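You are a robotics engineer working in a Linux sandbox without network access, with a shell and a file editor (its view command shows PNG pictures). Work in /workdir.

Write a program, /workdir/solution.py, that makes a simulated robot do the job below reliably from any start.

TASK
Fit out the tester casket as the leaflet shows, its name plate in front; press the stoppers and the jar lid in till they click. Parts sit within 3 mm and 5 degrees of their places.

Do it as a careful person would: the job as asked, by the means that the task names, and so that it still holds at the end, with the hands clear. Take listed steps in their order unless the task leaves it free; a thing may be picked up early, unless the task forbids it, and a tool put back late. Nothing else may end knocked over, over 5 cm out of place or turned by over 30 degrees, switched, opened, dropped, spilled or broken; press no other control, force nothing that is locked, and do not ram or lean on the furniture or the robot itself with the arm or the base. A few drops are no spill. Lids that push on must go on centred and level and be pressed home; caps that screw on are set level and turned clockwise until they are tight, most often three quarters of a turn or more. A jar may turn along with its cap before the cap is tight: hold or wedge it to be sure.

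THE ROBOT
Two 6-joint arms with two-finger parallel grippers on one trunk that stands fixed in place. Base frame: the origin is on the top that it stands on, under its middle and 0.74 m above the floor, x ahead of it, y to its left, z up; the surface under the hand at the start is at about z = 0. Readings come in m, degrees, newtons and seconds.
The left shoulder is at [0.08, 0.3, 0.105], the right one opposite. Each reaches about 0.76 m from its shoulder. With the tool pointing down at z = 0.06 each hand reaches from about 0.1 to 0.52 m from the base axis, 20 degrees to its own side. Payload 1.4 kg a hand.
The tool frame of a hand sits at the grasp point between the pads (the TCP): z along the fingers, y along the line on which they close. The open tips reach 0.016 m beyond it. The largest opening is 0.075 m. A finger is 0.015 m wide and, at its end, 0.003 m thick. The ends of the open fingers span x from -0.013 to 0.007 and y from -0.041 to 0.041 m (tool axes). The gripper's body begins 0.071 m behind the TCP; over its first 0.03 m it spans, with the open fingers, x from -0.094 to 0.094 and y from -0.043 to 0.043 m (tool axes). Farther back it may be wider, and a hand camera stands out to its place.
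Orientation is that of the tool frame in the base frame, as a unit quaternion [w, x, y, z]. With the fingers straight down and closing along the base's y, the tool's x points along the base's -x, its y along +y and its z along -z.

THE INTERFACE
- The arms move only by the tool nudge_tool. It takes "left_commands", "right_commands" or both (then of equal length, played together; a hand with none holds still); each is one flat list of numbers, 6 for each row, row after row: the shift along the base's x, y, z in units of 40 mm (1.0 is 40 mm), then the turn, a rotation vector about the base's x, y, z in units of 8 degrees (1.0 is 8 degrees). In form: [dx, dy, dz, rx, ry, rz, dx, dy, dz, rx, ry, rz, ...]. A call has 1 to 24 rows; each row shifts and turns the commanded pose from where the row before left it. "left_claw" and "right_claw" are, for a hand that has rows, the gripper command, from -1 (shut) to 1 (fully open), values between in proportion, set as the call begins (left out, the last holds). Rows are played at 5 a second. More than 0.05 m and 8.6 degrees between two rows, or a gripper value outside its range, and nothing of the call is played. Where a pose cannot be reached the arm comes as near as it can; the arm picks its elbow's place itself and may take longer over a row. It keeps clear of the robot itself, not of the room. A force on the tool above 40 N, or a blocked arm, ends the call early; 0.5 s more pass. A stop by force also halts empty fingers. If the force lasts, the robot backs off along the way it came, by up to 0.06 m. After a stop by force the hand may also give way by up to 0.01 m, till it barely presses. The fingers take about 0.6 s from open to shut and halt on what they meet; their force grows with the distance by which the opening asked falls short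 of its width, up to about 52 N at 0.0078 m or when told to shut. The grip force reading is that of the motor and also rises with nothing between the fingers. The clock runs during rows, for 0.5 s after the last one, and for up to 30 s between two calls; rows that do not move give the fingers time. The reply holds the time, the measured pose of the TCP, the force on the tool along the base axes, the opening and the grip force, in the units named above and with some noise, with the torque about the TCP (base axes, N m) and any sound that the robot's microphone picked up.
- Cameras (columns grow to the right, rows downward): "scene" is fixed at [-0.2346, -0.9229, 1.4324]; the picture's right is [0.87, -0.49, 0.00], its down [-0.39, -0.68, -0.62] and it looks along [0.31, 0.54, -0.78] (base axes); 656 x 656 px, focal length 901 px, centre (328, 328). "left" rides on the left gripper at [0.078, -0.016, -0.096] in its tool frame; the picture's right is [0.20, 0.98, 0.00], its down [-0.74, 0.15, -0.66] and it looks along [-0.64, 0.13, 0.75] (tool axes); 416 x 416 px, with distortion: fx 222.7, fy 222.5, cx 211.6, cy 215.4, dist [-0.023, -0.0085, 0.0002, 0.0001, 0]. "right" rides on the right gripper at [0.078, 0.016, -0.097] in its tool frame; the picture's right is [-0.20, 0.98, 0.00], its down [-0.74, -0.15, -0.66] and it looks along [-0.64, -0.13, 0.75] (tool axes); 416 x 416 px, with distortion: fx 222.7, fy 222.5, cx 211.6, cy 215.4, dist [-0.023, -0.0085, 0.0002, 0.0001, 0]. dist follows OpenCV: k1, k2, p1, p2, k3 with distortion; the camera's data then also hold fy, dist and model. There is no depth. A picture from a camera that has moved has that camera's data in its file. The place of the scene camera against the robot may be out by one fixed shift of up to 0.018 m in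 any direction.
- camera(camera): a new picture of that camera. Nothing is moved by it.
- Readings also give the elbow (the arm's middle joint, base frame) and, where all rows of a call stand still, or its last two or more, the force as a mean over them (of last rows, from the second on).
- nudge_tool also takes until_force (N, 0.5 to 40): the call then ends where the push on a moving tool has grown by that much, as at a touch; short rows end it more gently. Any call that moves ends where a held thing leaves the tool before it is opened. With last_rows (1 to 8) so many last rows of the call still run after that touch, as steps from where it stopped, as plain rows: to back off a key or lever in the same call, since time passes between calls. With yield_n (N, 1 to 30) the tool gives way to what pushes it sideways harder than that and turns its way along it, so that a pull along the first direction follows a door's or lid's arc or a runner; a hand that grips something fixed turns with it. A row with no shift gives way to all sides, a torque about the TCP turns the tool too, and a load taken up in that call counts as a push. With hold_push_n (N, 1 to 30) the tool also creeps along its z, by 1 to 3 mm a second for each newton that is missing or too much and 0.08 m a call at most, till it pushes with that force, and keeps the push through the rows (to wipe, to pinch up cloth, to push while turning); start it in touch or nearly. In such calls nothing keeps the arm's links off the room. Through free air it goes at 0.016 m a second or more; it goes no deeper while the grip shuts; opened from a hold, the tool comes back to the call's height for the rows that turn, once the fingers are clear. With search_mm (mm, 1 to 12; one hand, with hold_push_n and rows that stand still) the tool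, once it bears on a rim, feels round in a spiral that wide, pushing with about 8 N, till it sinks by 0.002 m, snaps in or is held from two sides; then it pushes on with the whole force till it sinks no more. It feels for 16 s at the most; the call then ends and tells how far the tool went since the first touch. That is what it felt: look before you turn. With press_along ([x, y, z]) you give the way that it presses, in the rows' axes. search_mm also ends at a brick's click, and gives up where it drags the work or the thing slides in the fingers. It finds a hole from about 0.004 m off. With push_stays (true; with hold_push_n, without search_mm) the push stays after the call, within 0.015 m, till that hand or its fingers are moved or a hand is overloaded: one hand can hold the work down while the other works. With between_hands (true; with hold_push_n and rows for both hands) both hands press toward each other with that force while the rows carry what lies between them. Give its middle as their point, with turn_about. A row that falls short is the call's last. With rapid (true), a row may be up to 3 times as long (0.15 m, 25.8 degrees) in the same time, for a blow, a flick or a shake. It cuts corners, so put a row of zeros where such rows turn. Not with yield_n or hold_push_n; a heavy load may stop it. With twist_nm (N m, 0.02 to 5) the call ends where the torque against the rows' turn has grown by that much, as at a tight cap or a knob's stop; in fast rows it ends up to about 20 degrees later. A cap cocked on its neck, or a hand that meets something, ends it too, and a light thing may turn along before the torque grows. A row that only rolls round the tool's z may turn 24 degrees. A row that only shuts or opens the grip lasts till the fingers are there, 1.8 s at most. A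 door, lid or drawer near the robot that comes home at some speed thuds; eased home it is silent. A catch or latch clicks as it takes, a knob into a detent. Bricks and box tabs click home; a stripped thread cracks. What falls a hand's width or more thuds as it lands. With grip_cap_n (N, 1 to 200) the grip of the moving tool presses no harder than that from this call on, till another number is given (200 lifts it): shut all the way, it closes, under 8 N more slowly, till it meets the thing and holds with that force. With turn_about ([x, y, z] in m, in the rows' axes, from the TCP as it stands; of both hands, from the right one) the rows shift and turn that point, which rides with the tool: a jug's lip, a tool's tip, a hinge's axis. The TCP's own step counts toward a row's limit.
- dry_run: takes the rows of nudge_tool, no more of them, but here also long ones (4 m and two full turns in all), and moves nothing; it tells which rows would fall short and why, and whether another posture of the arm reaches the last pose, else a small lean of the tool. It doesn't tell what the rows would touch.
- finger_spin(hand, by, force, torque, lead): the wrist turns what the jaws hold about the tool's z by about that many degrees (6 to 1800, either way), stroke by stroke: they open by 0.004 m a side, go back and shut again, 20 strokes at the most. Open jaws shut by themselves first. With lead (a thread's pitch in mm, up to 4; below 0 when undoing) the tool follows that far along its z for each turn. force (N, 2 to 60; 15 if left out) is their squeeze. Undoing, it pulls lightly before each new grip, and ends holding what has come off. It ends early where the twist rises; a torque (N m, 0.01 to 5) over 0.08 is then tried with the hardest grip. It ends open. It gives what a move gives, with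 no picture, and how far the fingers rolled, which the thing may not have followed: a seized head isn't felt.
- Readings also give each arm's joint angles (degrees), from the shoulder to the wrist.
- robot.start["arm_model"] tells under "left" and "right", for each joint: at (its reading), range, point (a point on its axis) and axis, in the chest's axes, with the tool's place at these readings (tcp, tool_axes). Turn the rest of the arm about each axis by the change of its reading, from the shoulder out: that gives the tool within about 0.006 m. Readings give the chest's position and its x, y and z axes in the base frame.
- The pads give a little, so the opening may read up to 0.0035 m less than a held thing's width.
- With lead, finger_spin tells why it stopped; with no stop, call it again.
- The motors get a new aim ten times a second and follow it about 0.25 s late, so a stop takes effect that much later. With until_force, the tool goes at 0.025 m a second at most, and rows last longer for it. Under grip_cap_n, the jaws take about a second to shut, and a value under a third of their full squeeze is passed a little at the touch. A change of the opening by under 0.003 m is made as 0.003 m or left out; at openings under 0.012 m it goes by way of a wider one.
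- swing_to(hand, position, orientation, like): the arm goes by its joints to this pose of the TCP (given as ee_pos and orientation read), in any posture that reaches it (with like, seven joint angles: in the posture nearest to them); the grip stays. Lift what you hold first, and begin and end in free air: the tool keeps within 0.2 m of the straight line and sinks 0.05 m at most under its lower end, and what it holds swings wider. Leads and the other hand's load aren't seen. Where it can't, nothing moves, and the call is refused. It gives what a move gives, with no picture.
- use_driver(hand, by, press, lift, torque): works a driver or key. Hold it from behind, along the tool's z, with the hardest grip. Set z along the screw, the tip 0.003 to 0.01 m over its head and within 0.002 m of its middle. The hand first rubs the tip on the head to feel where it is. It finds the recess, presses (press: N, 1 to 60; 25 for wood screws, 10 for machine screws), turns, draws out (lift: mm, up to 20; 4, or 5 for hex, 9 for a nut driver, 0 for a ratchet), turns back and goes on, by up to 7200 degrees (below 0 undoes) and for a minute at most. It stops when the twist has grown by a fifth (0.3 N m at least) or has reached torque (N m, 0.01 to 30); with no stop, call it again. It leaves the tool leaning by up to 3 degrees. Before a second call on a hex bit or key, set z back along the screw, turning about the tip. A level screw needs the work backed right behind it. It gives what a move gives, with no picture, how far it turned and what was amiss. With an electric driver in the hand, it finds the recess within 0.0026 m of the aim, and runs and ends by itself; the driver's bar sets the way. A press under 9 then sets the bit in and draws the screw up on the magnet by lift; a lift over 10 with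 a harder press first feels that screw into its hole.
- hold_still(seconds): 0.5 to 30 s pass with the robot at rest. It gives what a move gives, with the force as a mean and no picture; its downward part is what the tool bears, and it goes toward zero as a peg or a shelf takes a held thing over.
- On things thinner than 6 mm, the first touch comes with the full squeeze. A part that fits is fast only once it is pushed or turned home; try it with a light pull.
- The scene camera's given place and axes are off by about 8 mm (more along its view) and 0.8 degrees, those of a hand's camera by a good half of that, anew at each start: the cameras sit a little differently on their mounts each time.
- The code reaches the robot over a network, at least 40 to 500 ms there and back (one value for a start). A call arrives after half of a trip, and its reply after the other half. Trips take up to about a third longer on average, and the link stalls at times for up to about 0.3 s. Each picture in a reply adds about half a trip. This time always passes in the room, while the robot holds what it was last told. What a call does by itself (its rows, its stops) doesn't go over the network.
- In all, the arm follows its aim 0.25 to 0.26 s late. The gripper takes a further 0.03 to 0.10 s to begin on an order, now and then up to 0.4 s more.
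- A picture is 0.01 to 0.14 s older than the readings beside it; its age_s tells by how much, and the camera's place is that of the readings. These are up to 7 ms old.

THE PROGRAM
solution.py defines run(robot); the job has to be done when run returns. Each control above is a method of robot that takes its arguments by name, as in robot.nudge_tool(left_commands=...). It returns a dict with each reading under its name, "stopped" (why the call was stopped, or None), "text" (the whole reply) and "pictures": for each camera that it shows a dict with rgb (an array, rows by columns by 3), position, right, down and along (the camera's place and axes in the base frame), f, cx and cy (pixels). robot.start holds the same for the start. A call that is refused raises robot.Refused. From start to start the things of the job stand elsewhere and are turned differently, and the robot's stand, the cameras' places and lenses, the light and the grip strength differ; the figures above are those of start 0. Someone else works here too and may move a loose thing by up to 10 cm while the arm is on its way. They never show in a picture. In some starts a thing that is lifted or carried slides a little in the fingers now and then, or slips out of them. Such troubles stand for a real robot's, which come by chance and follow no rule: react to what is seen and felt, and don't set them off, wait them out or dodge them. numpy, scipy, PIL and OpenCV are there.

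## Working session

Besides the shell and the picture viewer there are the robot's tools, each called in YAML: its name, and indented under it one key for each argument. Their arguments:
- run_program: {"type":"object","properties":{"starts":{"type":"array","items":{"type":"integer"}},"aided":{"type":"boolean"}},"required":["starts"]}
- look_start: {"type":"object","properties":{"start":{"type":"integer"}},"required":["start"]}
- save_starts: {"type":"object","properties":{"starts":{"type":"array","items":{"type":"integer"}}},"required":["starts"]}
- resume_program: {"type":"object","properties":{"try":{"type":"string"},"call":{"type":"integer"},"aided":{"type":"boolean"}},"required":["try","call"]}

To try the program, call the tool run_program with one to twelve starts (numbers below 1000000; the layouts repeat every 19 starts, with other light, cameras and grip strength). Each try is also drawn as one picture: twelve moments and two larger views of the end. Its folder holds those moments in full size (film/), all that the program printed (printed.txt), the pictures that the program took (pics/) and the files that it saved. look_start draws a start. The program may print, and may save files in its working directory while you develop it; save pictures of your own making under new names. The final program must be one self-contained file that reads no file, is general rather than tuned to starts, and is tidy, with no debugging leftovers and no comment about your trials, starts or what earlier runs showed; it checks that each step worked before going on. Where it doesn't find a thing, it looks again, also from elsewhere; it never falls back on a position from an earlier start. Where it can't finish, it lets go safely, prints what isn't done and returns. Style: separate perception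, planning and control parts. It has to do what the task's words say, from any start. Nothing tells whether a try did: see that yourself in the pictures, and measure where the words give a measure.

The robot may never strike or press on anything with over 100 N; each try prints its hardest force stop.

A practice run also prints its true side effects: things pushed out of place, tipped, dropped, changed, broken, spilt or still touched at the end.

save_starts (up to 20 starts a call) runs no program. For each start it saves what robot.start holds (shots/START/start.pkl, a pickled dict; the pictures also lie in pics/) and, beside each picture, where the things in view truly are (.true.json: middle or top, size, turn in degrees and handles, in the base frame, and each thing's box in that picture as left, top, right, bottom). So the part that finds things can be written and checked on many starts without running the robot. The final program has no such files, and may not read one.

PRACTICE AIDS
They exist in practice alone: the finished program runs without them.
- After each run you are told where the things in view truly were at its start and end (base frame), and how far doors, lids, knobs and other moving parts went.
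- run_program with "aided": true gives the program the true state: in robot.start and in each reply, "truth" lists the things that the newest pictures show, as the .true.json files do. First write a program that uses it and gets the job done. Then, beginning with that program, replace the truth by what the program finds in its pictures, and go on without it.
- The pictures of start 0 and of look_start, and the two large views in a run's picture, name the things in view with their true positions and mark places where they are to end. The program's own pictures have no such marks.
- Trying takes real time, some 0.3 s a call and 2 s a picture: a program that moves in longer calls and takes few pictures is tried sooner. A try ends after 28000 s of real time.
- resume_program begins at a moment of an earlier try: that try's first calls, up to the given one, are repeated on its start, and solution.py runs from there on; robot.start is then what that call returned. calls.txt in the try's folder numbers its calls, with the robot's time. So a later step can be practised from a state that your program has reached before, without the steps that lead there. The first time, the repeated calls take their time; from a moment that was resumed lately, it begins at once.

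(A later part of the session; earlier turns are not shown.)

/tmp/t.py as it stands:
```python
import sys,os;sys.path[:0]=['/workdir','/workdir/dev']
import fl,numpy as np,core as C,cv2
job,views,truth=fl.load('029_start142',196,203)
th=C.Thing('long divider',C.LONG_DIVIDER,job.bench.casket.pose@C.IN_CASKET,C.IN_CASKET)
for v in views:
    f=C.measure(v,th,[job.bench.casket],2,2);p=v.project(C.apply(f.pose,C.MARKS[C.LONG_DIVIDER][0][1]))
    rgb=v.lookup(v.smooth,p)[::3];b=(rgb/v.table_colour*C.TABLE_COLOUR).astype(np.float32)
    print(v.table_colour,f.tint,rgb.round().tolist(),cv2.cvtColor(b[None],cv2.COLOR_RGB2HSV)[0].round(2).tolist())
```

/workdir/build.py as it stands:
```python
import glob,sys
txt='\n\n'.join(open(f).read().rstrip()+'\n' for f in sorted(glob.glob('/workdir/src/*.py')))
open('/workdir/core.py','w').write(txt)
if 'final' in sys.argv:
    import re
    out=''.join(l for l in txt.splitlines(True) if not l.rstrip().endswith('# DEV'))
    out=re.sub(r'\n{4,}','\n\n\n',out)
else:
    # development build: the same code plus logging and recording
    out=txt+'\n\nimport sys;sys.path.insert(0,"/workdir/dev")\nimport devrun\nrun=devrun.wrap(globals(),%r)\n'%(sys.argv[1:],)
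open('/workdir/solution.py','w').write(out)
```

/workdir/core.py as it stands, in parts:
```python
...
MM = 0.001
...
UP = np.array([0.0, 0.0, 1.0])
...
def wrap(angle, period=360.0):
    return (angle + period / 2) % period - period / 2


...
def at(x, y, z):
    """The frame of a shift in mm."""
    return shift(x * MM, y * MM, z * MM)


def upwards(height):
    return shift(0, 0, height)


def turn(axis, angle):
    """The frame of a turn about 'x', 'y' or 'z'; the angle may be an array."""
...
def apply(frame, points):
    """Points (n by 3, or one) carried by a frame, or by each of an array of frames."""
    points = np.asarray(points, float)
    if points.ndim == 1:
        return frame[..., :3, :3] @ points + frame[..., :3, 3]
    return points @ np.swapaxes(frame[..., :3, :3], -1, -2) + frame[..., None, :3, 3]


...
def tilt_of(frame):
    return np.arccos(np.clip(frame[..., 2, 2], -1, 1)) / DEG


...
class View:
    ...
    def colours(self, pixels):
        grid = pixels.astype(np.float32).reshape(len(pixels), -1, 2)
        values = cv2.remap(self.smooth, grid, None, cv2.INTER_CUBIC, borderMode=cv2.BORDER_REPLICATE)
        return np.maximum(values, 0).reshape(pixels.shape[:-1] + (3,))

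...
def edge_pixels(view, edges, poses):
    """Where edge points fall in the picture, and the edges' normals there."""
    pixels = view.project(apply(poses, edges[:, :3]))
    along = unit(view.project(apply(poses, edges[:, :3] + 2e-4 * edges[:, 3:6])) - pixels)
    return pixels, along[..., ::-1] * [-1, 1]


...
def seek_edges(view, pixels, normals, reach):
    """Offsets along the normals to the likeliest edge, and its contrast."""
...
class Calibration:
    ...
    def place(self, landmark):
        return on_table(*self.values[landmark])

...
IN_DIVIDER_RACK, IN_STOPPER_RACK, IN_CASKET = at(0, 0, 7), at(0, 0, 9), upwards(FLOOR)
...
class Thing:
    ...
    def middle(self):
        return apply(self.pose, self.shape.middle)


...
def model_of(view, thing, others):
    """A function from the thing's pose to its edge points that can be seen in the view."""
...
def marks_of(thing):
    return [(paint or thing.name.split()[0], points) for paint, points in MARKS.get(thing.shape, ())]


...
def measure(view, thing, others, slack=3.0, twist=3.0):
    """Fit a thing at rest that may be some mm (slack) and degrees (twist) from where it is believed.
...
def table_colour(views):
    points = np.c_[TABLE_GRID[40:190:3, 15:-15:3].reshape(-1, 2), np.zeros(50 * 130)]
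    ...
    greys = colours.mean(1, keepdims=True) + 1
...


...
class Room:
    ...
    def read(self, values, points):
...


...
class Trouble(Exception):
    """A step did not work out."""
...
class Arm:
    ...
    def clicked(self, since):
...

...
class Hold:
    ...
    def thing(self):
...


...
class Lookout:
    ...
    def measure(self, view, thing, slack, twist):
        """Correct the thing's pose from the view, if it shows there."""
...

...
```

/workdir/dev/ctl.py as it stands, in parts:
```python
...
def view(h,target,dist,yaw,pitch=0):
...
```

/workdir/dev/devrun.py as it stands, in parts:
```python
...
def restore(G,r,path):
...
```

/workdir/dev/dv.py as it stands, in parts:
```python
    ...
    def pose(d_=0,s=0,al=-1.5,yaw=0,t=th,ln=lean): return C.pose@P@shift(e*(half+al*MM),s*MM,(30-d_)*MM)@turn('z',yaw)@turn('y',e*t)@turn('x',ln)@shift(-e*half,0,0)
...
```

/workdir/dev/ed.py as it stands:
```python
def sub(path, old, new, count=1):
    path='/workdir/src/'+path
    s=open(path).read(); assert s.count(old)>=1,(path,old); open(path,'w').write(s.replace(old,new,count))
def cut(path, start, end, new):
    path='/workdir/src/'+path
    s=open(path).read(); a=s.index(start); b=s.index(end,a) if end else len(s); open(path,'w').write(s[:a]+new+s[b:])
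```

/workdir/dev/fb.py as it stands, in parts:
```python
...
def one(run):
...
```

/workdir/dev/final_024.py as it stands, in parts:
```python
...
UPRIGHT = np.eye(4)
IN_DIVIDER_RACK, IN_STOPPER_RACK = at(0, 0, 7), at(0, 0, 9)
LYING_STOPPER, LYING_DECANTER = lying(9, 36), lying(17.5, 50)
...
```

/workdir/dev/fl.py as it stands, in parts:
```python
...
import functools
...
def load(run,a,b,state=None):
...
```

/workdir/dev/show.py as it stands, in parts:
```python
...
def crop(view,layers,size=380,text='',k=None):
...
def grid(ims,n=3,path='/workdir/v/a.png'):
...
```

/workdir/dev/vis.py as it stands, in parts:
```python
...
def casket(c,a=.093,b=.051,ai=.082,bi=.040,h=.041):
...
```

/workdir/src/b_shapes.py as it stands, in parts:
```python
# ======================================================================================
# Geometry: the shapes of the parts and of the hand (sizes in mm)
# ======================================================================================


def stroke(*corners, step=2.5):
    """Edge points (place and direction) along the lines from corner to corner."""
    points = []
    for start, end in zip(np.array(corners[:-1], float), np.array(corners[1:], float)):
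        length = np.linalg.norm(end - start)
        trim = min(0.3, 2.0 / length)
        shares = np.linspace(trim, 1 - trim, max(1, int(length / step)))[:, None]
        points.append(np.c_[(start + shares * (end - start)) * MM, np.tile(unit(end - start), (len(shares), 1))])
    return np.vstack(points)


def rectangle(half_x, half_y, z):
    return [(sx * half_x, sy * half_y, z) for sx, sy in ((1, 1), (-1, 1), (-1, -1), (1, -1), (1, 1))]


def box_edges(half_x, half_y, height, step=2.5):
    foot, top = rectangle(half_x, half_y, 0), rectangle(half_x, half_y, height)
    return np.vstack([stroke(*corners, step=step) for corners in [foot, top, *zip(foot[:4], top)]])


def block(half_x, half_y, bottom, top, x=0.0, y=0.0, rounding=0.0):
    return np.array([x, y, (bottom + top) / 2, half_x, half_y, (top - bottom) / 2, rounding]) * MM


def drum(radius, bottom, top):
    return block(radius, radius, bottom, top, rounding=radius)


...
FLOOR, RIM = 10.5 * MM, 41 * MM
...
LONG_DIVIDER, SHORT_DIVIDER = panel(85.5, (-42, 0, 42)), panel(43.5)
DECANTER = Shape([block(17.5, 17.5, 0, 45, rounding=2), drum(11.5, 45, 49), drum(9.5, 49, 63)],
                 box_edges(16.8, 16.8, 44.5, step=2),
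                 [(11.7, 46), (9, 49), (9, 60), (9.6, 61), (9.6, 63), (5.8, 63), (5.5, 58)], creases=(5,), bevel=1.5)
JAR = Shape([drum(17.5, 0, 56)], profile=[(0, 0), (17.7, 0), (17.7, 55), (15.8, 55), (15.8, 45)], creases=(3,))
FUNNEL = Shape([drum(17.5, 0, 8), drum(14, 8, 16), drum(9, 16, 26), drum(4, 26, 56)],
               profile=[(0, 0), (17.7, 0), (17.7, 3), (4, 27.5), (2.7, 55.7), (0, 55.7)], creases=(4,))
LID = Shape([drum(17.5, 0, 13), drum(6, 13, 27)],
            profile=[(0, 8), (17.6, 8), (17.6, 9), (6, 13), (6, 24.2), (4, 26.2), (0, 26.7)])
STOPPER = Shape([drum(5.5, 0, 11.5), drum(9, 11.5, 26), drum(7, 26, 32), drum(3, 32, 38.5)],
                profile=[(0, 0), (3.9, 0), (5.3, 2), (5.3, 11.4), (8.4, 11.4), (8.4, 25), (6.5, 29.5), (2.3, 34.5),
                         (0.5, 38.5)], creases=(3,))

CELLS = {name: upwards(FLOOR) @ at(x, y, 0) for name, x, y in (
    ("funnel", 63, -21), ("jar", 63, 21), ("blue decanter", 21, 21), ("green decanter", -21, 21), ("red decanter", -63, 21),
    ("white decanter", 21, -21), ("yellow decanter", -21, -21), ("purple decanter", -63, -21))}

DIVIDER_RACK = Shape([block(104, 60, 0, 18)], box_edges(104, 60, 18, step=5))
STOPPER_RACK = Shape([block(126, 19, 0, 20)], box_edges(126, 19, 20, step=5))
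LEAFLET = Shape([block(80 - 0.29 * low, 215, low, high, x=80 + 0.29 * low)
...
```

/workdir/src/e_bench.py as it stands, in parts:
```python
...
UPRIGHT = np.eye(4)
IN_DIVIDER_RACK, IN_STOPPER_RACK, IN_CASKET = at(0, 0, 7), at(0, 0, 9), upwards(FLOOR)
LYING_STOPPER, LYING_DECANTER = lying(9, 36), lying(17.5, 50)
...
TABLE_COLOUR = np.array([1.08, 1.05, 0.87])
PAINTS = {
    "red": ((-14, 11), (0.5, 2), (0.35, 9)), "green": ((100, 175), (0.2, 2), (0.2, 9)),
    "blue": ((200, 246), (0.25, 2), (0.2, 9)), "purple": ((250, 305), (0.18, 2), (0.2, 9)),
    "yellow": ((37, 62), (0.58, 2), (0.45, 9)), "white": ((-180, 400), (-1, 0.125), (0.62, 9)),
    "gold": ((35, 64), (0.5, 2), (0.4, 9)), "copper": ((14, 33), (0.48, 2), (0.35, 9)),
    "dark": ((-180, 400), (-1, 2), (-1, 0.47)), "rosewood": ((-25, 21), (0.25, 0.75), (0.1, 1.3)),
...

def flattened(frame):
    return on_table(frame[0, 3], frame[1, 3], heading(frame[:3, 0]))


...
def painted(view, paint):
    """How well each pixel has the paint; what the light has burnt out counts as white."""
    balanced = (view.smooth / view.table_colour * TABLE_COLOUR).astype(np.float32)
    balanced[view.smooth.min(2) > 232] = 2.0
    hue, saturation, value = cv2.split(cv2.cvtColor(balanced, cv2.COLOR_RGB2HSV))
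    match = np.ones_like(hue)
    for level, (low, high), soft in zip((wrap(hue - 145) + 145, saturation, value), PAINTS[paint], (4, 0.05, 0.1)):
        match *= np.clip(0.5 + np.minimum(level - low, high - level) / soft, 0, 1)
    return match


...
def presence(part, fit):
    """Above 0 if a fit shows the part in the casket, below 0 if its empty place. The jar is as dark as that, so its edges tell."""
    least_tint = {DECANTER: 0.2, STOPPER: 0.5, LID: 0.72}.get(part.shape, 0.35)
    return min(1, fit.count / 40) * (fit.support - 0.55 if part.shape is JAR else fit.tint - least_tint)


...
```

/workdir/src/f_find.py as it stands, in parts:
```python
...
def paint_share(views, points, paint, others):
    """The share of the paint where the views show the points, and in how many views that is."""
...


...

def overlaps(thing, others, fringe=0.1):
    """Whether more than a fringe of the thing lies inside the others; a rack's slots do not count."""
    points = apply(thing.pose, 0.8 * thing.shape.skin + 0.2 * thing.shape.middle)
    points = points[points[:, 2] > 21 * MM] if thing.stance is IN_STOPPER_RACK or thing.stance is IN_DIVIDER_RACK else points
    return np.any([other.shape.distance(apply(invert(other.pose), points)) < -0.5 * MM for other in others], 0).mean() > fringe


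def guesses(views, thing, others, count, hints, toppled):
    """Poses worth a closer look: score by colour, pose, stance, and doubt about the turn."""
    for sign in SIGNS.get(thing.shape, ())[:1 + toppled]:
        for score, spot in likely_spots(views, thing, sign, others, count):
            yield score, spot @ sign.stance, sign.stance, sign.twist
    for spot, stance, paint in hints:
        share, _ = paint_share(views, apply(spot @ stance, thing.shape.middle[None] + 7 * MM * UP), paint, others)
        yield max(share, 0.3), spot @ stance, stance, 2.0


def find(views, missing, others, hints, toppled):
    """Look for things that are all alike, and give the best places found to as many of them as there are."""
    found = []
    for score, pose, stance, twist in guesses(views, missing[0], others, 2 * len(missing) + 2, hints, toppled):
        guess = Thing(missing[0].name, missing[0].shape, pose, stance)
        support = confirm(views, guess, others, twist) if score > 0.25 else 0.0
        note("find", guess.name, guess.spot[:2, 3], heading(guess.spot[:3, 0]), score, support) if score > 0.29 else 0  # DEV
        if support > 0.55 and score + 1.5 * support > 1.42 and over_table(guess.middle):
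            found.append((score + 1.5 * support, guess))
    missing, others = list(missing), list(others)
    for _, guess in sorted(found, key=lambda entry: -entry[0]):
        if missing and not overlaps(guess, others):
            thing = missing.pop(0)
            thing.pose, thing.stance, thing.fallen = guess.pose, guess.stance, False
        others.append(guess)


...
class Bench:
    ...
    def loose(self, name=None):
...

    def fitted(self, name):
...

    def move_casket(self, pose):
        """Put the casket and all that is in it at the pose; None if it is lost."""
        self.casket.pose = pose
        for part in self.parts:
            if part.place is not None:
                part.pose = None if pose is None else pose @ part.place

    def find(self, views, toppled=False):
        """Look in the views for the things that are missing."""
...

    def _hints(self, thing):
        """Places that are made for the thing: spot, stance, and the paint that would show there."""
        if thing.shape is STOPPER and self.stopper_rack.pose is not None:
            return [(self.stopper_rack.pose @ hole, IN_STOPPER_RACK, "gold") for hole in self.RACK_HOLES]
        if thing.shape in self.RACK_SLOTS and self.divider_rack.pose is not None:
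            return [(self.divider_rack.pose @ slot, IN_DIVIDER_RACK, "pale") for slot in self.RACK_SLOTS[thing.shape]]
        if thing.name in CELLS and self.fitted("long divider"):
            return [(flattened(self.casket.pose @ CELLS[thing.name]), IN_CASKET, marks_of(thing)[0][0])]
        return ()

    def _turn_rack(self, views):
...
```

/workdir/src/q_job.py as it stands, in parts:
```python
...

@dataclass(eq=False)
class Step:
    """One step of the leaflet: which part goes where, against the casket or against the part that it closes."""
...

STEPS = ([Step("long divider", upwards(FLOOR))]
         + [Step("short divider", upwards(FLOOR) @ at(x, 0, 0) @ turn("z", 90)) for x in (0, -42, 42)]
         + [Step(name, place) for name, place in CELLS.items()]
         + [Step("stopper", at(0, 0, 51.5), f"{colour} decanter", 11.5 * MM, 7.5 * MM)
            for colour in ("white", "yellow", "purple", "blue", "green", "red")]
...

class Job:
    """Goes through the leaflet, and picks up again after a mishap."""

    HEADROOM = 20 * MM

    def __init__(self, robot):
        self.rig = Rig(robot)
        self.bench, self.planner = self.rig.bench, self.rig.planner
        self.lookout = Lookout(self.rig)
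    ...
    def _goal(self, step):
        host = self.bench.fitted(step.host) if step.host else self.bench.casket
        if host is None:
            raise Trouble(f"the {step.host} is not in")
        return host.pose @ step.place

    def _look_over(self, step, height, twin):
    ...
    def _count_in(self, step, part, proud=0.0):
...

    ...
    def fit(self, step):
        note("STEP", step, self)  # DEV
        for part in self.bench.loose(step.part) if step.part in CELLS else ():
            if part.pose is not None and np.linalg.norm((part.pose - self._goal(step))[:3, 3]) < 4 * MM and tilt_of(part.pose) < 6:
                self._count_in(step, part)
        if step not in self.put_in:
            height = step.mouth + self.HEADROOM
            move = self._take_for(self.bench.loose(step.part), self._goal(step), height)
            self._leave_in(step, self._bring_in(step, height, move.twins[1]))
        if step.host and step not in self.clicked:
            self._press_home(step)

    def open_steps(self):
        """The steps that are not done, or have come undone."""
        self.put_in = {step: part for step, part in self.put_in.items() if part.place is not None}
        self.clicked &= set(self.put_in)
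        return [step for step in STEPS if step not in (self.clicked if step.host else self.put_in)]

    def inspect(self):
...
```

```bash
cd /workdir; export OMP_NUM_THREADS=1 OPENBLAS_NUM_THREADS=1; cat > /tmp/e5.py <<'EOF'
import sys;sys.path.insert(0,'/workdir/dev')
from ed import sub
sub('e_bench.py','''    """How well each pixel has the paint; what the light has burnt out counts as white."""
    balanced = (view.smooth / view.table_colour * TABLE_COLOUR).astype(np.float32)
    balanced[view.smooth.min(2) > 232] = 2.0
    hue, saturation, value = cv2.split(cv2.cvtColor(balanced, cv2.COLOR_RGB2HSV))
    match = np.ones_like(hue)
    for level, (low, high), soft in zip((wrap(hue - 145) + 145, saturation, value), PAINTS[paint], (4, 0.05, 0.1)):
        match *= np.clip(0.5 + np.minimum(level - low, high - level) / soft, 0, 1)
    return match
''','''    """How well each pixel has the paint. A burnt-out channel may truly be brighter; with all three it counts as white."""

    def match(colours):
        balanced = (colours / view.table_colour * TABLE_COLOUR).astype(np.float32)
        balanced[colours.min(-1) > 232] = 2.0
        hue, saturation, value = cv2.split(cv2.cvtColor(balanced, cv2.COLOR_RGB2HSV))
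        levels = zip((wrap(hue - 145) + 145, saturation, value), PAINTS[paint], (4, 0.05, 0.1))
        return np.prod([np.clip(0.5 + np.minimum(level - low, high - level) / soft, 0, 1) for level, (low, high), soft in levels], 0)

    return np.maximum(match(view.smooth), match(view.smooth * (1 + np.float32(0.13) * (view.smooth > 250))))
''')
sub('e_bench.py','''    """Above 0 if a fit shows the part in the casket, below 0 if its empty place. The jar is as dark as that, so its edges tell."""
    least_tint = {DECANTER: 0.2, STOPPER: 0.5, LID: 0.72}.get(part.shape, 0.35)
    return min(1, fit.count / 40) * (fit.support - 0.55 if part.shape is JAR else fit.tint - least_tint)
''','''    """Above 0 if a fit shows the part in the casket, by its edges or by its paint; below 0 if it shows the empty place."""
    least_support, least_tint = TELLING[part.shape]
    return min(1, fit.count / 40) * max(fit.support - least_support, fit.tint - least_tint)
''')
sub('e_bench.py','''

def flattened(frame):''','''
# The shares of its edges and of its paint beyond which a part is told from its empty place in the casket.
TELLING = {LONG_DIVIDER: (0.72, 0.4), SHORT_DIVIDER: (0.75, 0.45), DECANTER: (0.85, 0.2), FUNNEL: (0.72, 0.35),
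           JAR: (0.55, np.inf), STOPPER: (np.inf, 0.5), LID: (np.inf, 0.68)}


def flattened(frame):''')
sub('b_shapes.py','''CELLS = {name:''','''GROOVES = [("long divider", upwards(FLOOR))] + [("short divider", upwards(FLOOR) @ at(x, 0, 0) @ turn("z", 90)) for x in (0, -42, 42)]
CELLS = {name:''')
sub('q_job.py','''STEPS = ([Step("long divider", upwards(FLOOR))]
         + [Step("short divider", upwards(FLOOR) @ at(x, 0, 0) @ turn("z", 90)) for x in (0, -42, 42)]
         + [Step(name, place) for name, place in CELLS.items()]
''','''STEPS = ([Step(name, place) for name, place in [*GROOVES, *CELLS.items()]]
''')
EOF
python3 /tmp/e5.py; python3 build.py; python3 /tmp/t.py | cut -c1-40; cat > /tmp/t2.py <<'EOF'
import sys,glob;sys.path[:0]=['/workdir','/workdir/dev']
import numpy as np,devrun,core as C,mv
o=[]
for d in sorted(glob.glob('/workdir/runs/02[5-9]_start*')):
    st=sorted(glob.glob(d+'/state*.pkl'))
    if st:
        job,_=devrun.restore(vars(C),mv.R(),st[0].split('/runs/')[1]);o+=[(a.table_colour.max(),d[-3:],s[0],a.table_colour.round().astype(int).tolist()) for s,a in job.rig.arms.items()]
o.sort();print(len(o),[x[1:] for x in o[:5]],[x[1:] for x in o[-8:]])
r=sorted((x[3][0]/x[3][2],x[1]) for x in o);print(r[:3],r[-3:])
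EOF
python3 /tmp/t2.py
```

```text
[210.81 183.48 142.57] 0.82748127 [[200.
[210.81 183.48 142.57] 0.79570866 [[255.
[210.81 183.48 142.57] 0.65566665 [[255.
[210.81 183.48 142.57] 0.54895747 [[255.
90 [('136', 'r', [100, 92, 71]), ('136', 'r', [101, 93, 72]), ('139', 'l', [103, 94, 75]), ('108', 'r', [105, 93, 69]), ('118', 'r', [106, 95, 70])] [('138', 'l', [187, 178, 154]), ('138', 'l', [187, 179, 154]), ('143', 'l', [192, 178, 141]), ('113', 'r', [192, 181, 159]), ('104', 'r', [194, 182, 153]), ('143', 'r', [205, 180, 137]), ('137', 'l', [206, 181, 151]), ('142', 'r', [211, 183, 143])]
[(0.9032258064516129, '115'), (0.9032258064516129, '115'), (1.1258278145695364, '103')] [(1.5217391304347827, '108'), (1.5375, '148'), (1.794871794871795, '147')]
```

```bash
cd /workdir; export OMP_NUM_THREADS=1 OPENBLAS_NUM_THREADS=1; cat > /tmp/e6.py <<'EOF'
import sys;sys.path.insert(0,'/workdir/dev')
from ed import sub,cut
sub('b_shapes.py','''GROOVES = [("long divider", upwards(FLOOR))] + [("short divider", upwards(FLOOR) @ at(x, 0, 0) @ turn("z", 90)) for x in (0, -42, 42)]
CELLS = {name:''','''# Where the leaflet has the parts in the casket, whose name plate is on its -y side, in the leaflet's order.
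CELLS = {name:''')
sub('b_shapes.py','''("purple decanter", -63, -21))}
''','''("purple decanter", -63, -21))}
PLACES = [("long divider", upwards(FLOOR)),
          *[("short divider", upwards(FLOOR) @ at(x, 0, 0) @ turn("z", 90)) for x in (0, -42, 42)], *CELLS.items()]
''')
sub('q_job.py','in [*GROOVES, *CELLS.items()]]','in PLACES]')
sub('q_job.py','''        for part in self.bench.loose(step.part) if step.part in CELLS else ():
''','''        for part in () if step.host else self.bench.loose(step.part):
''')
sub('f_find.py','''        if thing.shape is STOPPER and self.stopper_rack.pose is not None:
            return [(self.stopper_rack.pose @ hole, IN_STOPPER_RACK, "gold") for hole in self.RACK_HOLES]
        if thing.shape in self.RACK_SLOTS and self.divider_rack.pose is not None:
            return [(self.divider_rack.pose @ slot, IN_DIVIDER_RACK, "pale") for slot in self.RACK_SLOTS[thing.shape]]
        if thing.name in CELLS and self.fitted("long divider"):
            return [(flattened(self.casket.pose @ CELLS[thing.name]), IN_CASKET, marks_of(thing)[0][0])]
        return ()
''','''        hints = []
        if thing.shape is STOPPER and self.stopper_rack.pose is not None:
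            hints += [(self.stopper_rack.pose @ hole, IN_STOPPER_RACK) for hole in self.RACK_HOLES]
        if thing.shape in self.RACK_SLOTS and self.divider_rack.pose is not None:
            hints += [(self.divider_rack.pose @ slot, IN_DIVIDER_RACK) for slot in self.RACK_SLOTS[thing.shape]]
        if self.casket.pose is not None and (thing.shape is LONG_DIVIDER or self.fitted("long divider")):
            hints += [(flattened(self.casket.pose @ place), IN_CASKET) for name, place in PLACES if name == thing.name]
        return hints
''')
sub('f_find.py','''Places that are made for the thing: spot, stance, and the paint that would show there.''','''Places that are made for the thing: the spot and the stance there.''')
sub('f_find.py','''    for spot, stance, paint in hints:
        share, _ = paint_share(views, apply(spot @ stance, thing.shape.middle[None] + 7 * MM * UP), paint, others)
''','''    for spot, stance in hints:
        share, _ = paint_share(views, apply(spot @ stance, thing.shape.middle[None] + 7 * MM * UP), marks_of(thing)[0][0], others)
''')
sub('f_find.py','''        if missing and not overlaps(guess, others):''','''        if missing and not overlaps(guess, others, 0.25 if guess.stance is IN_CASKET else 0.1):''')
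sub('f_find.py','''def overlaps(thing, others, fringe=0.1):''','''def overlaps(thing, others, fringe):''')
EOF
python3 /tmp/e6.py; python3 build.py; grep -n "overlaps(" src/*.py; cat > /tmp/t.py <<'EOF'
import sys,os;sys.path[:0]=['/workdir','/workdir/dev']
import fl,numpy as np,core as C,cv2
job,views,truth=fl.load('029_start142',205,213)
b=job.bench;d=b.loose('long divider')[0];d.pose=None;b.find(views,True);print(d.pose[:3,3],d.stance is C.IN_CASKET)
job,views,truth=fl.load('029_start143',254,267)
b=job.bench
for k in (1,2,3):
    d=b.parts[k];p=d.pose;d.pose=d.place=None;b.find(views,True);print(p[:3,3],d.pose is not None and d.pose[:3,3]);d.pose=p
EOF
python3 /tmp/t.py; cat dev/fb.py | cut -c1-200
```

```text
src/f_find.py:114:def overlaps(thing, others, fringe):
src/f_find.py:142:        if missing and not overlaps(guess, others, 0.25 if guess.stance is IN_CASKET else 0.1):
src/f_lost.py:98:    if overlaps(thing, others, 0.2):
find long divider [0.473 -0.209] -90.10 0.30 0.00
find long divider [0.210 0.009] -90.08 0.72 0.90
[0.21 0.01 0.01] True
find short divider [0.415 -0.265] -75.42 0.30 0.00
find short divider [0.442 -0.365] -75.42 0.30 0.00
find short divider [0.382 -0.327] -75.42 0.30 0.00
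find short divider [0.206 -0.001] -0.04 0.30 1.00
find short divider [0.207 0.041] -0.25 0.30 1.00
find short divider [0.206 -0.043] -0.06 0.30 0.92
[ 0.21 -0.    0.01] [ 0.21 -0.    0.01]
find short divider [0.415 -0.265] -75.42 0.30 0.00
find short divider [0.442 -0.365] -75.42 0.30 0.00
find short divider [0.382 -0.327] -75.42 0.30 0.00
find short divider [0.206 -0.001] -0.04 0.30 1.00
find short divider [0.207 0.041] -0.25 0.30 1.00
find short divider [0.206 -0.043] -0.06 0.30 0.92
[0.21 0.04 0.01] [0.21 0.04 0.01]
find short divider [0.415 -0.265] -75.42 0.30 0.00
find short divider [0.442 -0.365] -75.42 0.30 0.00
find short divider [0.382 -0.327] -75.42 0.30 0.00
find short divider [0.206 -0.001] -0.04 0.30 1.00
find short divider [0.207 0.041] -0.25 0.30 1.00
find short divider [0.206 -0.043] -0.06 0.30 0.92
[ 0.21 -0.04  0.01] [ 0.21 -0.04  0.01]
"""fb.py RUNS... : first-survey finding, against the truth"""
import sys,os,glob,time,pickle;sys.path[:0]=['/workdir','/workdir/dev']
import numpy as np,rec,devrun,core as C,multiprocessing as mp
def one(run):
    t0=time.time();L=open(f'/workdir/runs/{run}/log.txt').read().splitlines()
    n=int(next(l for l in L if ' find ' in l).split()[0])
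    r=rec.Replay(run);st=sorted(p for p in glob.glob(f'/workdir/runs/{run}/state*.pkl') if int(p[-8:-4])>=n)[0]
    job,_=devrun.restore(vars(C),r,st.split('/runs/')[1]);views=[];truth={}
    sights={int(l.split()[0]) for l in L if ' sight ' in l or ' spot ' in l}
    for i in range(1,n+1):
        k,kw,rep=r.log[i]
        if k=='camera' and i>3:
            r.n=i-1;arm=job.rig.arms[kw['camera']];arm.force=0;v=arm.look();v.n=i
            if i not in sights: views.append(v)
            for t in rep.get('truth') or []: truth[(t['name'],tuple(np.round(t['centre'],2)))]=t
        elif k!='camera':
            for arm in job.rig.arms.values(): arm._take(rep)
    job.lookout.refresh(views);old=job.bench;b=C.Bench();b.casket.pose=old.casket.pose;b.find(views);out=[];errs=[]
    for t in b.things[1:]:
        if t.pose is None: out.append('no '+t.name);continue
        T=[np.array(x['centre']) for x in truth.values() if t.name in x['name'] and 'rack' not in x['name']] or [o.middle for o in old.known if o.name==t.name]
        e=min([np.linalg.norm((x-t.middle)[:2]) for x in T] or [0])
        if t.name=='stopper' and e>.02: e=min(np.linalg.norm((o.middle-t.middle)[:2]) for o in old.known if o.name==t.name)
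        errs.append(e)
        if e>.006 or (t.shape is C.DECANTER and t.stance is not C.UPRIGHT): out.append('%s off %.0f%s'%(t.name,e*1000,' lying'*(t.shape is C.DECANTER and t.stance is not C.UPRIGHT)))
    return '%s %.1f %.0fs %s'%(run,1000*np.mean(errs),time.time()-t0,'; '.join(out))
if __name__=='__main__':
    runs=[d.split('/')[-1] for a in sys.argv[1:] for d in sorted(glob.glob(f'/workdir/runs/{a}*'))]
    with mp.Pool(2) as p:
        for s in p.imap(one,runs): print(s,flush=True)
```

```bash
cd /workdir; export OMP_NUM_THREADS=1 OPENBLAS_NUM_THREADS=1; cat > /tmp/e7.py <<'EOF'
import sys;sys.path.insert(0,'/workdir/dev')
from ed import sub,cut
s=open('/workdir/src/q_job.py').read()
a=s.index('@dataclass(eq=False)\nclass Step');b=s.index('class Job:')
open('/workdir/src/q_job.py','w').write(s[:a]+s[b:])
s=open('/workdir/src/b_shapes.py').read()
a=s.index('# Where the leaflet has the parts');b=s.index('DIVIDER_RACK = ')
open('/workdir/src/b_shapes.py','w').write(s[:a].rstrip()+'\n\n'+s[b:].rstrip()+'''


# ======================================================================================
# Geometry: the leaflet's plan, for a casket whose name plate is on its -y side
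# ======================================================================================


@dataclass(eq=False)
class Step:
    """One step of the leaflet: which part goes where, against the casket or against the part that it closes."""

    part: str
    place: np.ndarray
    host: str = None
    mouth: float = RIM - FLOOR  # how far above its place the part meets the opening
    beside: float = 0.0  # how far beside a host's opening the part bears on its rim

    def __str__(self):
        return self.part + (f" of the {self.host}" if self.host else "")


CELLS = {name: upwards(FLOOR) @ at(x, y, 0) for name, x, y in (
    ("funnel", 63, -21), ("jar", 63, 21), ("blue decanter", 21, 21), ("green decanter", -21, 21), ("red decanter", -63, 21),
    ("white decanter", 21, -21), ("yellow decanter", -21, -21), ("purple decanter", -63, -21))}
STEPS = ([Step("long divider", upwards(FLOOR))]
         + [Step("short divider", upwards(FLOOR) @ at(x, 0, 0) @ turn("z", 90)) for x in (0, -42, 42)]
         + [Step(name, place) for name, place in CELLS.items()]
         + [Step("stopper", at(0, 0, 51.5), f"{colour} decanter", 11.5 * MM, 7.5 * MM)
            for colour in ("white", "yellow", "purple", "blue", "green", "red")]
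         + [Step("lid", at(0, 0, 49), "jar", 6.5 * MM, 5 * MM)])
''')
sub('f_find.py','''        if self.casket.pose is not None and (thing.shape is LONG_DIVIDER or self.fitted("long divider")):
            hints += [(flattened(self.casket.pose @ place), IN_CASKET) for name, place in PLACES if name == thing.name]
        return hints
''','''        if thing.shape is LONG_DIVIDER or self.fitted("long divider"):
            goals = [self.goal(step) for step in STEPS if step.part == thing.name]
            hints += [(flattened(goal), upwards(goal[2, 3])) for goal in goals if goal is not None]
        return hints
''')
sub('f_find.py','''    def move_casket(self, pose):''','''    def goal(self, step):
        """The pose that the step's part is to have; None while what it goes into is not there."""
        host = self.fitted(step.host) if step.host else self.casket
        return None if host is None or host.pose is None else host.pose @ step.place

    def move_casket(self, pose):''')
sub('q_job.py','''        host = self.bench.fitted(step.host) if step.host else self.bench.casket
        if host is None:
            raise Trouble(f"the {step.host} is not in")
        return host.pose @ step.place
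''','''        goal = self.bench.goal(step)
        if goal is None:
            raise Trouble(f"the {step.host} is not in")
        return goal
''')
sub('f_find.py','''    """Whether more than a fringe of the thing lies inside the others; a rack's slots do not count."""
    points = apply(thing.pose, 0.8 * thing.shape.skin + 0.2 * thing.shape.middle)
    points = points[points[:, 2] > 21 * MM] if thing.stance is IN_STOPPER_RACK or thing.stance is IN_DIVIDER_RACK else points
''','''    """Whether more than that share of the thing lies inside the others."""
    points = apply(thing.pose, 0.8 * thing.shape.skin + 0.2 * thing.shape.middle)
''')
sub('f_find.py','''score by colour, pose, stance, and doubt about the turn."""''','''score by colour, pose, stance, doubt about the turn, and the share that may be sunk in others."""''')
sub('f_find.py','yield score, spot @ sign.stance, sign.stance, sign.twist','yield score, spot @ sign.stance, sign.stance, sign.twist, 0.1')
sub('f_find.py','yield max(share, 0.3), spot @ stance, stance, 2.0','yield max(share, 0.3), spot @ stance, stance, 2.0, 0.65')
sub('f_find.py','for score, pose, stance, twist in guesses','for score, pose, stance, twist, fringe in guesses')
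sub('f_find.py','found.append((score + 1.5 * support, guess))','found.append((score + 1.5 * support, guess, fringe))')
sub('f_find.py','for _, guess in sorted(found','for _, guess, fringe in sorted(found')
sub('f_find.py','0.25 if guess.stance is IN_CASKET else 0.1','fringe')
sub('e_bench.py','IN_DIVIDER_RACK, IN_STOPPER_RACK, IN_CASKET = at(0, 0, 7), at(0, 0, 9), upwards(FLOOR)','IN_DIVIDER_RACK, IN_STOPPER_RACK = at(0, 0, 7), at(0, 0, 9)')
sub('q_job.py','''        for part in () if step.host else self.bench.loose(step.part):
            if part.pose is not None and np.linalg.norm((part.pose - self._goal(step))[:3, 3]) < 4 * MM and tilt_of(part.pose) < 6:
                self._count_in(step, part)
        if step not in self.put_in:
''','''        for part in self.bench.loose(step.part):
            if part.pose is not None and np.linalg.norm((part.pose - self._goal(step))[:3, 3]) < 4 * MM and tilt_of(part.pose) < 6:
                self._count_in(step, part, 4 * MM * bool(step.host and step not in self.clicked))
        if step not in self.put_in:
            self.clicked.discard(step)
''')
sub('q_job.py','''        self.clicked &= set(self.put_in)
        return [step for step in STEPS if step not in (self.clicked if step.host else self.put_in)]
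''','''        return [step for step in STEPS if step not in self.put_in or (step.host and step not in self.clicked)]
''')
EOF
python3 /tmp/e7.py; python3 build.py; grep -n "IN_CASKET\|PLACES" src/*.py; sed -i 's/C\.IN_CASKET/C.upwards(C.FLOOR)/g' /tmp/t.py dev/presd.py; python3 /tmp/t.py | grep -v "^find"; cat > /tmp/t3.py <<'EOF'
import sys,os;sys.path[:0]=['/workdir','/workdir/dev']
import fl,numpy as np,core as C,cv2
job,views,truth=fl.load('028_start135',1077,1096,1076)
b=job.bench;print(len(views))
for d in [p for p in b.parts if p.name=='stopper']:
    p,pl=d.pose,d.place;d.pose=d.place=None;b.find(views,True);print('=',p[:3,3],d.pose is not None and d.pose[:3,3]);d.pose,d.place=p,pl
EOF
python3 /tmp/t3.py | tail -22; timeout 400 python3 dev/fb.py 029_start14[2357] 028_start13[679] 028_start115 025_start10[48] 026_start113
```

```text
[0.21 0.01 0.01] False
[ 0.21 -0.    0.01] [ 0.21 -0.    0.01]
[0.21 0.04 0.01] [0.21 0.04 0.01]
[ 0.21 -0.04  0.01] [0.21 0.04 0.01]
find stopper [0.288 -0.367] 88.47 0.30 0.00
find stopper [0.289 -0.325] 88.47 0.30 0.00
find stopper [0.199 -0.006] -88.63 0.30 0.56
find stopper [0.188 0.027] -90.57 0.30 0.00
find stopper [0.186 0.071] -89.26 0.30 0.00
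find stopper [0.228 -0.003] -90.07 0.30 0.57
find stopper [0.225 0.024] -90.40 0.30 0.49
find stopper [0.228 0.071] -86.45 0.30 0.00
= [ 0.31 -0.46  0.01] [ 0.31 -0.47  0.01]
find stopper [0.284 -0.535] 88.47 0.30 0.00
find stopper [0.285 -0.493] 88.47 0.30 0.00
find stopper [0.286 -0.451] 88.47 0.30 0.00
find stopper [0.309 -0.421] 88.47 0.30 0.40
find stopper [0.288 -0.367] 88.47 0.30 0.00
find stopper [0.289 -0.325] 88.47 0.30 0.00
find stopper [0.199 -0.006] -88.63 0.30 0.56
find stopper [0.188 0.027] -90.57 0.30 0.00
find stopper [0.186 0.071] -89.26 0.30 0.00
find stopper [0.228 -0.003] -90.07 0.30 0.57
find stopper [0.228 0.028] -90.40 1.00 0.81
find stopper [0.228 0.071] -86.45 0.30 0.00
= [0.23 0.03 0.06] [0.23 0.03 0.06]
029_start142 1.2 32s 
029_start143 2.1 35s green decanter off 6; stopper off 7; stopper off 7
029_start145 2.2 36s green decanter off 7
029_start147 1.4 33s short divider off 6
028_start136 1.5 33s 
028_start137 1.5 30s 
028_start139 1.5 30s 
028_start115 1.3 26s 
025_start104 1.3 33s no jar
025_start108 1.7 36s short divider off 8
026_start113 1.7 34s green decanter off 8
```

```bash
cd /workdir; export OMP_NUM_THREADS=1 OPENBLAS_NUM_THREADS=1; cat > /tmp/e8.py <<'EOF'
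import sys;sys.path.insert(0,'/workdir/dev')
from ed import sub,cut
sub('f_find.py','''        return hints
''','''        taken = [other.pose[:3, 3] for other in self.known if other.shape is thing.shape]
        return [(spot, stance) for spot, stance in hints if all(np.linalg.norm((spot @ stance)[:3, 3] - taken_place) > 0.015 for taken_place in taken)]
''')
sub('f_find.py','''        return [(spot, stance) for spot, stance in hints if all(np.linalg.norm((spot @ stance)[:3, 3] - taken_place) > 0.015 for taken_place in taken)]
''','''        return [(spot, stance) for spot, stance in hints
                if all(np.linalg.norm((spot @ stance)[:3, 3] - point) > 0.015 for point in taken)]
''')
sub('f_find.py','Places that are made for the thing:','Free places that are made for the thing:')
EOF
python3 /tmp/e8.py; python3 build.py; python3 /tmp/t.py | grep -v "^find"; python3 /tmp/t3.py | grep "^="; grep " find jar" runs/025_start104/log.txt | head -12; cat > /tmp/t4.py <<'EOF'
import sys;sys.path[:0]=['/workdir','/workdir/dev']
import fb,core as C,devrun
C.note=lambda *a:print(' '.join(map(devrun.fmt,a))) if a[1]=='jar' else 0
print(fb.one('025_start104'))
EOF
python3 /tmp/t4.py; grep -h "jar" runs/025_start104/log.txt | grep "plan\|measure" | head -2 | cut -c1-150
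```

```text
[0.21 0.01 0.01] False
[ 0.21 -0.    0.01] [ 0.21 -0.    0.01]
[0.21 0.04 0.01] [0.21 0.04 0.01]
[ 0.21 -0.04  0.01] [ 0.21 -0.04  0.01]
= [ 0.19 -0.02  0.06] [ 0.19 -0.01  0.06]
= [0.19 0.03 0.06] [0.19 0.03 0.06]
= [0.19 0.07 0.06] [0.19 0.07 0.06]
= [ 0.23 -0.01  0.06] [ 0.23 -0.02  0.06]
= [ 0.31 -0.46  0.01] [ 0.31 -0.47  0.01]
= [0.23 0.03 0.06] [0.23 0.03 0.06]
72 find jar [0.314 0.246] -0.00 0.84 0.53
103 find jar [0.315 0.249] 0.00 0.79 0.70
find jar [0.314 0.246] -0.00 0.85 0.51
025_start104 1.3 34s no jar
363 plan jar left 0.54 True tilt 0.00 0.00 [0.315 0.249] [0.231 -0.052]
366 measure jar 0.62 0.97 205 [-0.9 1.3 -0.2] [-0.153 -0.105 -0.317] |T [0.314 0.248 0.028] -18 0
```

```bash
cd /workdir; cat > dev/mg.py <<'EOF'
"""margins: worst supports of table measurements before picks, by part"""
import glob,sys,re,collections,numpy as np
S=collections.defaultdict(list)
for d in sorted(sum([glob.glob(f'/workdir/runs/{a}_start*') for a in sys.argv[1:]],[])):
    try: L=open(d+'/log.txt').read().splitlines()
    except Exception: continue
    k=0
    for l in L:
        w=l.split()
        if len(w)<3: continue
        if w[1]=='plan': k=2
        if w[1] in('LOST','took','STEP'): k=0
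        if w[1]=='measure' and k:
            m=re.match(r'\d+ measure (.*?) ([\d.]+) ([\d.]+) (\d+)',l);nm=m[1] if 'white' in m[1] else m[1].split()[-1]
            s,t,c=float(m[2]),float(m[3]),int(m[4]);S[nm,3-k].append((round(s*min(1,c/22)*min(1,t/.35),2),s,t,c,d[-12:-9]+'/'+d[-3:],w[0]));k-=1
for k,v in sorted(S.items()):
    v.sort();print(k,len(v),'med',v[len(v)//2][0],'|',' ; '.join(' '.join(map(str,x)) for x in [x for x in v if x[0]>.15][:5]))
EOF
python3 dev/mg.py 025 026 027 028 029
```

```text
('casket', 1) 58 med 0.92 | 0.49 0.49 0.5 271 026/119 594 ; 0.5 0.5 0.5 269 026/119 663 ; 0.51 0.51 0.5 273 026/119 635 ; 0.52 0.52 0.5 267 026/119 548 ; 0.54 0.54 0.5 275 026/119 624
('casket', 2) 58 med 0.88 | 0.23 0.23 0.5 219 027/135 130 ; 0.36 0.36 0.5 301 026/119 639 ; 0.37 0.37 0.5 301 026/119 587 ; 0.38 0.38 0.5 300 026/119 667 ; 0.39 0.39 0.5 271 026/119 552
('decanter', 1) 251 med 0.83 | 0.24 0.45 0.19 130 025/105 371 ; 0.25 0.31 0.28 143 025/104 476 ; 0.4 0.4 0.85 118 025/107 1003 ; 0.42 0.42 0.42 174 025/104 551 ; 0.54 0.54 0.4 160 025/104 449
('decanter', 2) 243 med 0.81 | 0.6 0.6 0.73 150 026/115 548 ; 0.61 0.61 0.79 148 025/101 460 ; 0.61 0.61 0.82 176 029/143 365 ; 0.62 0.62 0.79 172 029/143 465 ; 0.63 0.63 0.78 143 029/138 368
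('divider', 1) 173 med 0.83 | 0.56 0.56 0.89 227 029/142 479 ; 0.57 0.57 0.95 161 029/147 141 ; 0.6 0.6 0.97 83 029/147 256 ; 0.6 0.6 0.97 88 025/108 209 ; 0.61 0.61 0.77 88 026/116 283
('divider', 2) 173 med 0.94 | 0.37 0.37 0.83 123 029/142 484 ; 0.74 0.74 0.93 46 027/131 271 ; 0.74 0.74 0.95 110 029/147 146 ; 0.77 0.77 0.96 73 027/131 235 ; 0.78 0.78 0.75 50 025/109 233
('funnel', 1) 45 med 0.8 | 0.46 0.46 0.82 118 026/113 288 ; 0.5 0.5 0.82 82 029/143 257 ; 0.55 0.55 0.75 122 026/113 300 ; 0.58 0.58 0.72 118 026/116 334 ; 0.62 0.62 0.72 117 025/104 331
('funnel', 2) 42 med 0.86 | 0.67 0.67 0.98 137 029/140 304 ; 0.69 0.69 0.99 137 027/131 346 ; 0.71 0.71 0.99 139 026/115 390 ; 0.72 0.72 0.99 138 027/129 286 ; 0.73 0.73 0.97 138 025/102 302
('jar', 1) 45 med 0.92 | 0.43 0.43 0.87 205 025/101 330 ; 0.62 0.62 0.97 205 025/104 366 ; 0.69 0.69 0.65 205 025/106 311 ; 0.73 0.73 0.85 133 025/110 315 ; 0.77 0.77 0.76 133 028/138 324
('jar', 2) 44 med 0.82 | 0.52 0.52 0.92 205 026/113 333 ; 0.68 0.68 0.97 205 029/147 320 ; 0.69 0.69 0.97 205 029/143 305 ; 0.7 0.7 0.97 205 028/115 298 ; 0.72 0.72 0.97 205 025/110 319
('lid', 1) 39 med 0.93 | 0.71 0.71 0.77 103 025/101 1168 ; 0.73 0.73 0.98 103 025/102 1006 ; 0.75 0.75 0.98 100 025/106 1009 ; 0.79 0.79 0.98 91 029/140 1056 ; 0.8 0.8 0.98 91 029/146 1029
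('lid', 2) 38 med 0.83 | 0.63 0.63 0.96 95 026/116 1090 ; 0.64 0.64 0.89 95 025/101 1172 ; 0.65 0.65 0.82 95 028/137 1056 ; 0.67 0.67 0.85 100 028/132 1038 ; 0.67 0.67 0.9 98 026/113 1242
('stopper', 1) 585 med 0.86 | 0.6 0.6 0.89 80 025/108 761 ; 0.65 0.65 0.9 84 025/108 994 ; 0.66 0.66 0.9 79 025/108 1022 ; 0.66 0.66 0.93 73 027/130 881 ; 0.66 0.66 0.98 71 028/136 707
('stopper', 2) 577 med 0.79 | 0.16 0.29 0.19 66 026/115 2494 ; 0.16 0.3 0.19 67 026/115 1048 ; 0.16 0.31 0.18 67 026/115 1667 ; 0.16 0.31 0.18 67 026/115 1809 ; 0.16 0.31 0.18 67 026/115 946
('white decanter', 1) 83 med 0.75 | 0.56 0.56 0.87 129 025/104 517 ; 0.59 0.59 0.89 141 028/132 413 ; 0.61 0.61 0.89 125 029/138 447 ; 0.62 0.62 0.5 125 029/148 510 ; 0.62 0.62 0.85 129 025/101 510
('white decanter', 2) 81 med 0.71 | 0.16 0.79 0.07 141 026/118 251 ; 0.16 0.82 0.07 143 026/118 232 ; 0.18 0.77 0.08 145 026/118 424 ; 0.19 0.83 0.08 143 026/118 540 ; 0.2 0.7 0.1 142 026/118 386
```

```bash
cd /workdir; export OMP_NUM_THREADS=1 OPENBLAS_NUM_THREADS=1; cat > /tmp/t5.py <<'EOF'
import sys,os;sys.path[:0]=['/workdir','/workdir/dev']
import fl,numpy as np,core as C,cv2
from show import grid,crop
if os.path.exists('v/a.png'): os.remove('v/a.png')
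ims=[]
for run,n,name in (('025_start104',366,'jar'),('026_start113',333,'jar'),('026_start113',288,'funnel'),('029_start143',257,'funnel')):
    job,views,truth=fl.load(run,n,n);v=views[0];th=job.bench.loose(name)[0];o=job.bench.known
    f=C.measure(v,th,o,5,6);e=C.model_of(v,th,o)(f.pose);px,nm=C.edge_pixels(v,e,f.pose);off,con=C.seek_edges(v,px,nm,1.5)
    ok=(np.abs(off)<.8)&(con>.05);print(run,name,f.support,f.tint,'weak',np.mean(con<=.05),'off',np.mean((np.abs(off)>=.8)&(con>.05)))
    ims+=[crop(v,[(px[ok],(0,255,0)),(px[~ok&(con>.05)],(255,0,0)),(px[con<=.05],(0,0,255))],300,str(n))]
grid(ims,4)
EOF
python3 /tmp/t5.py
```

```text
025_start104 jar 0.5037593984962406 0.9705882 weak 0.24812030075187969 off 0.24812030075187969
026_start113 jar 0.4926829268292683 0.9208947 weak 0.25365853658536586 off 0.25853658536585367
026_start113 funnel 0.5365853658536586 0.79387146 weak 0.21951219512195122 off 0.25609756097560976
029_start143 funnel 0.5121951219512195 0.82568926 weak 0.32926829268292684 off 0.17073170731707318
```

View /workdir/v/a.png

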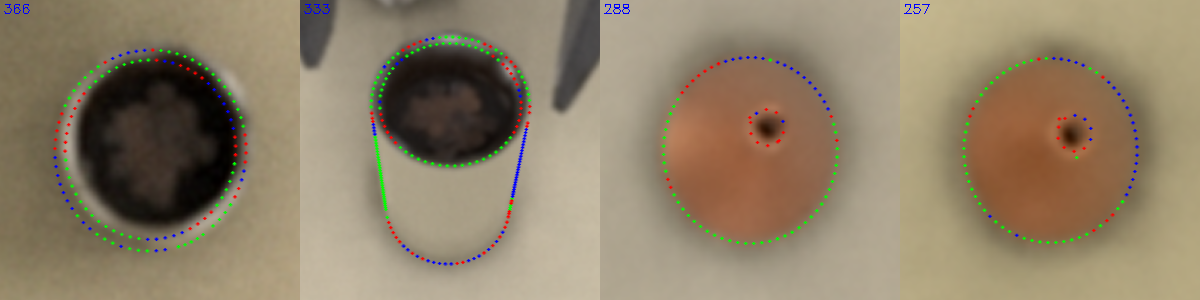

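```bash
cd /workdir; python3 build.py
```

```text
(no output)
```

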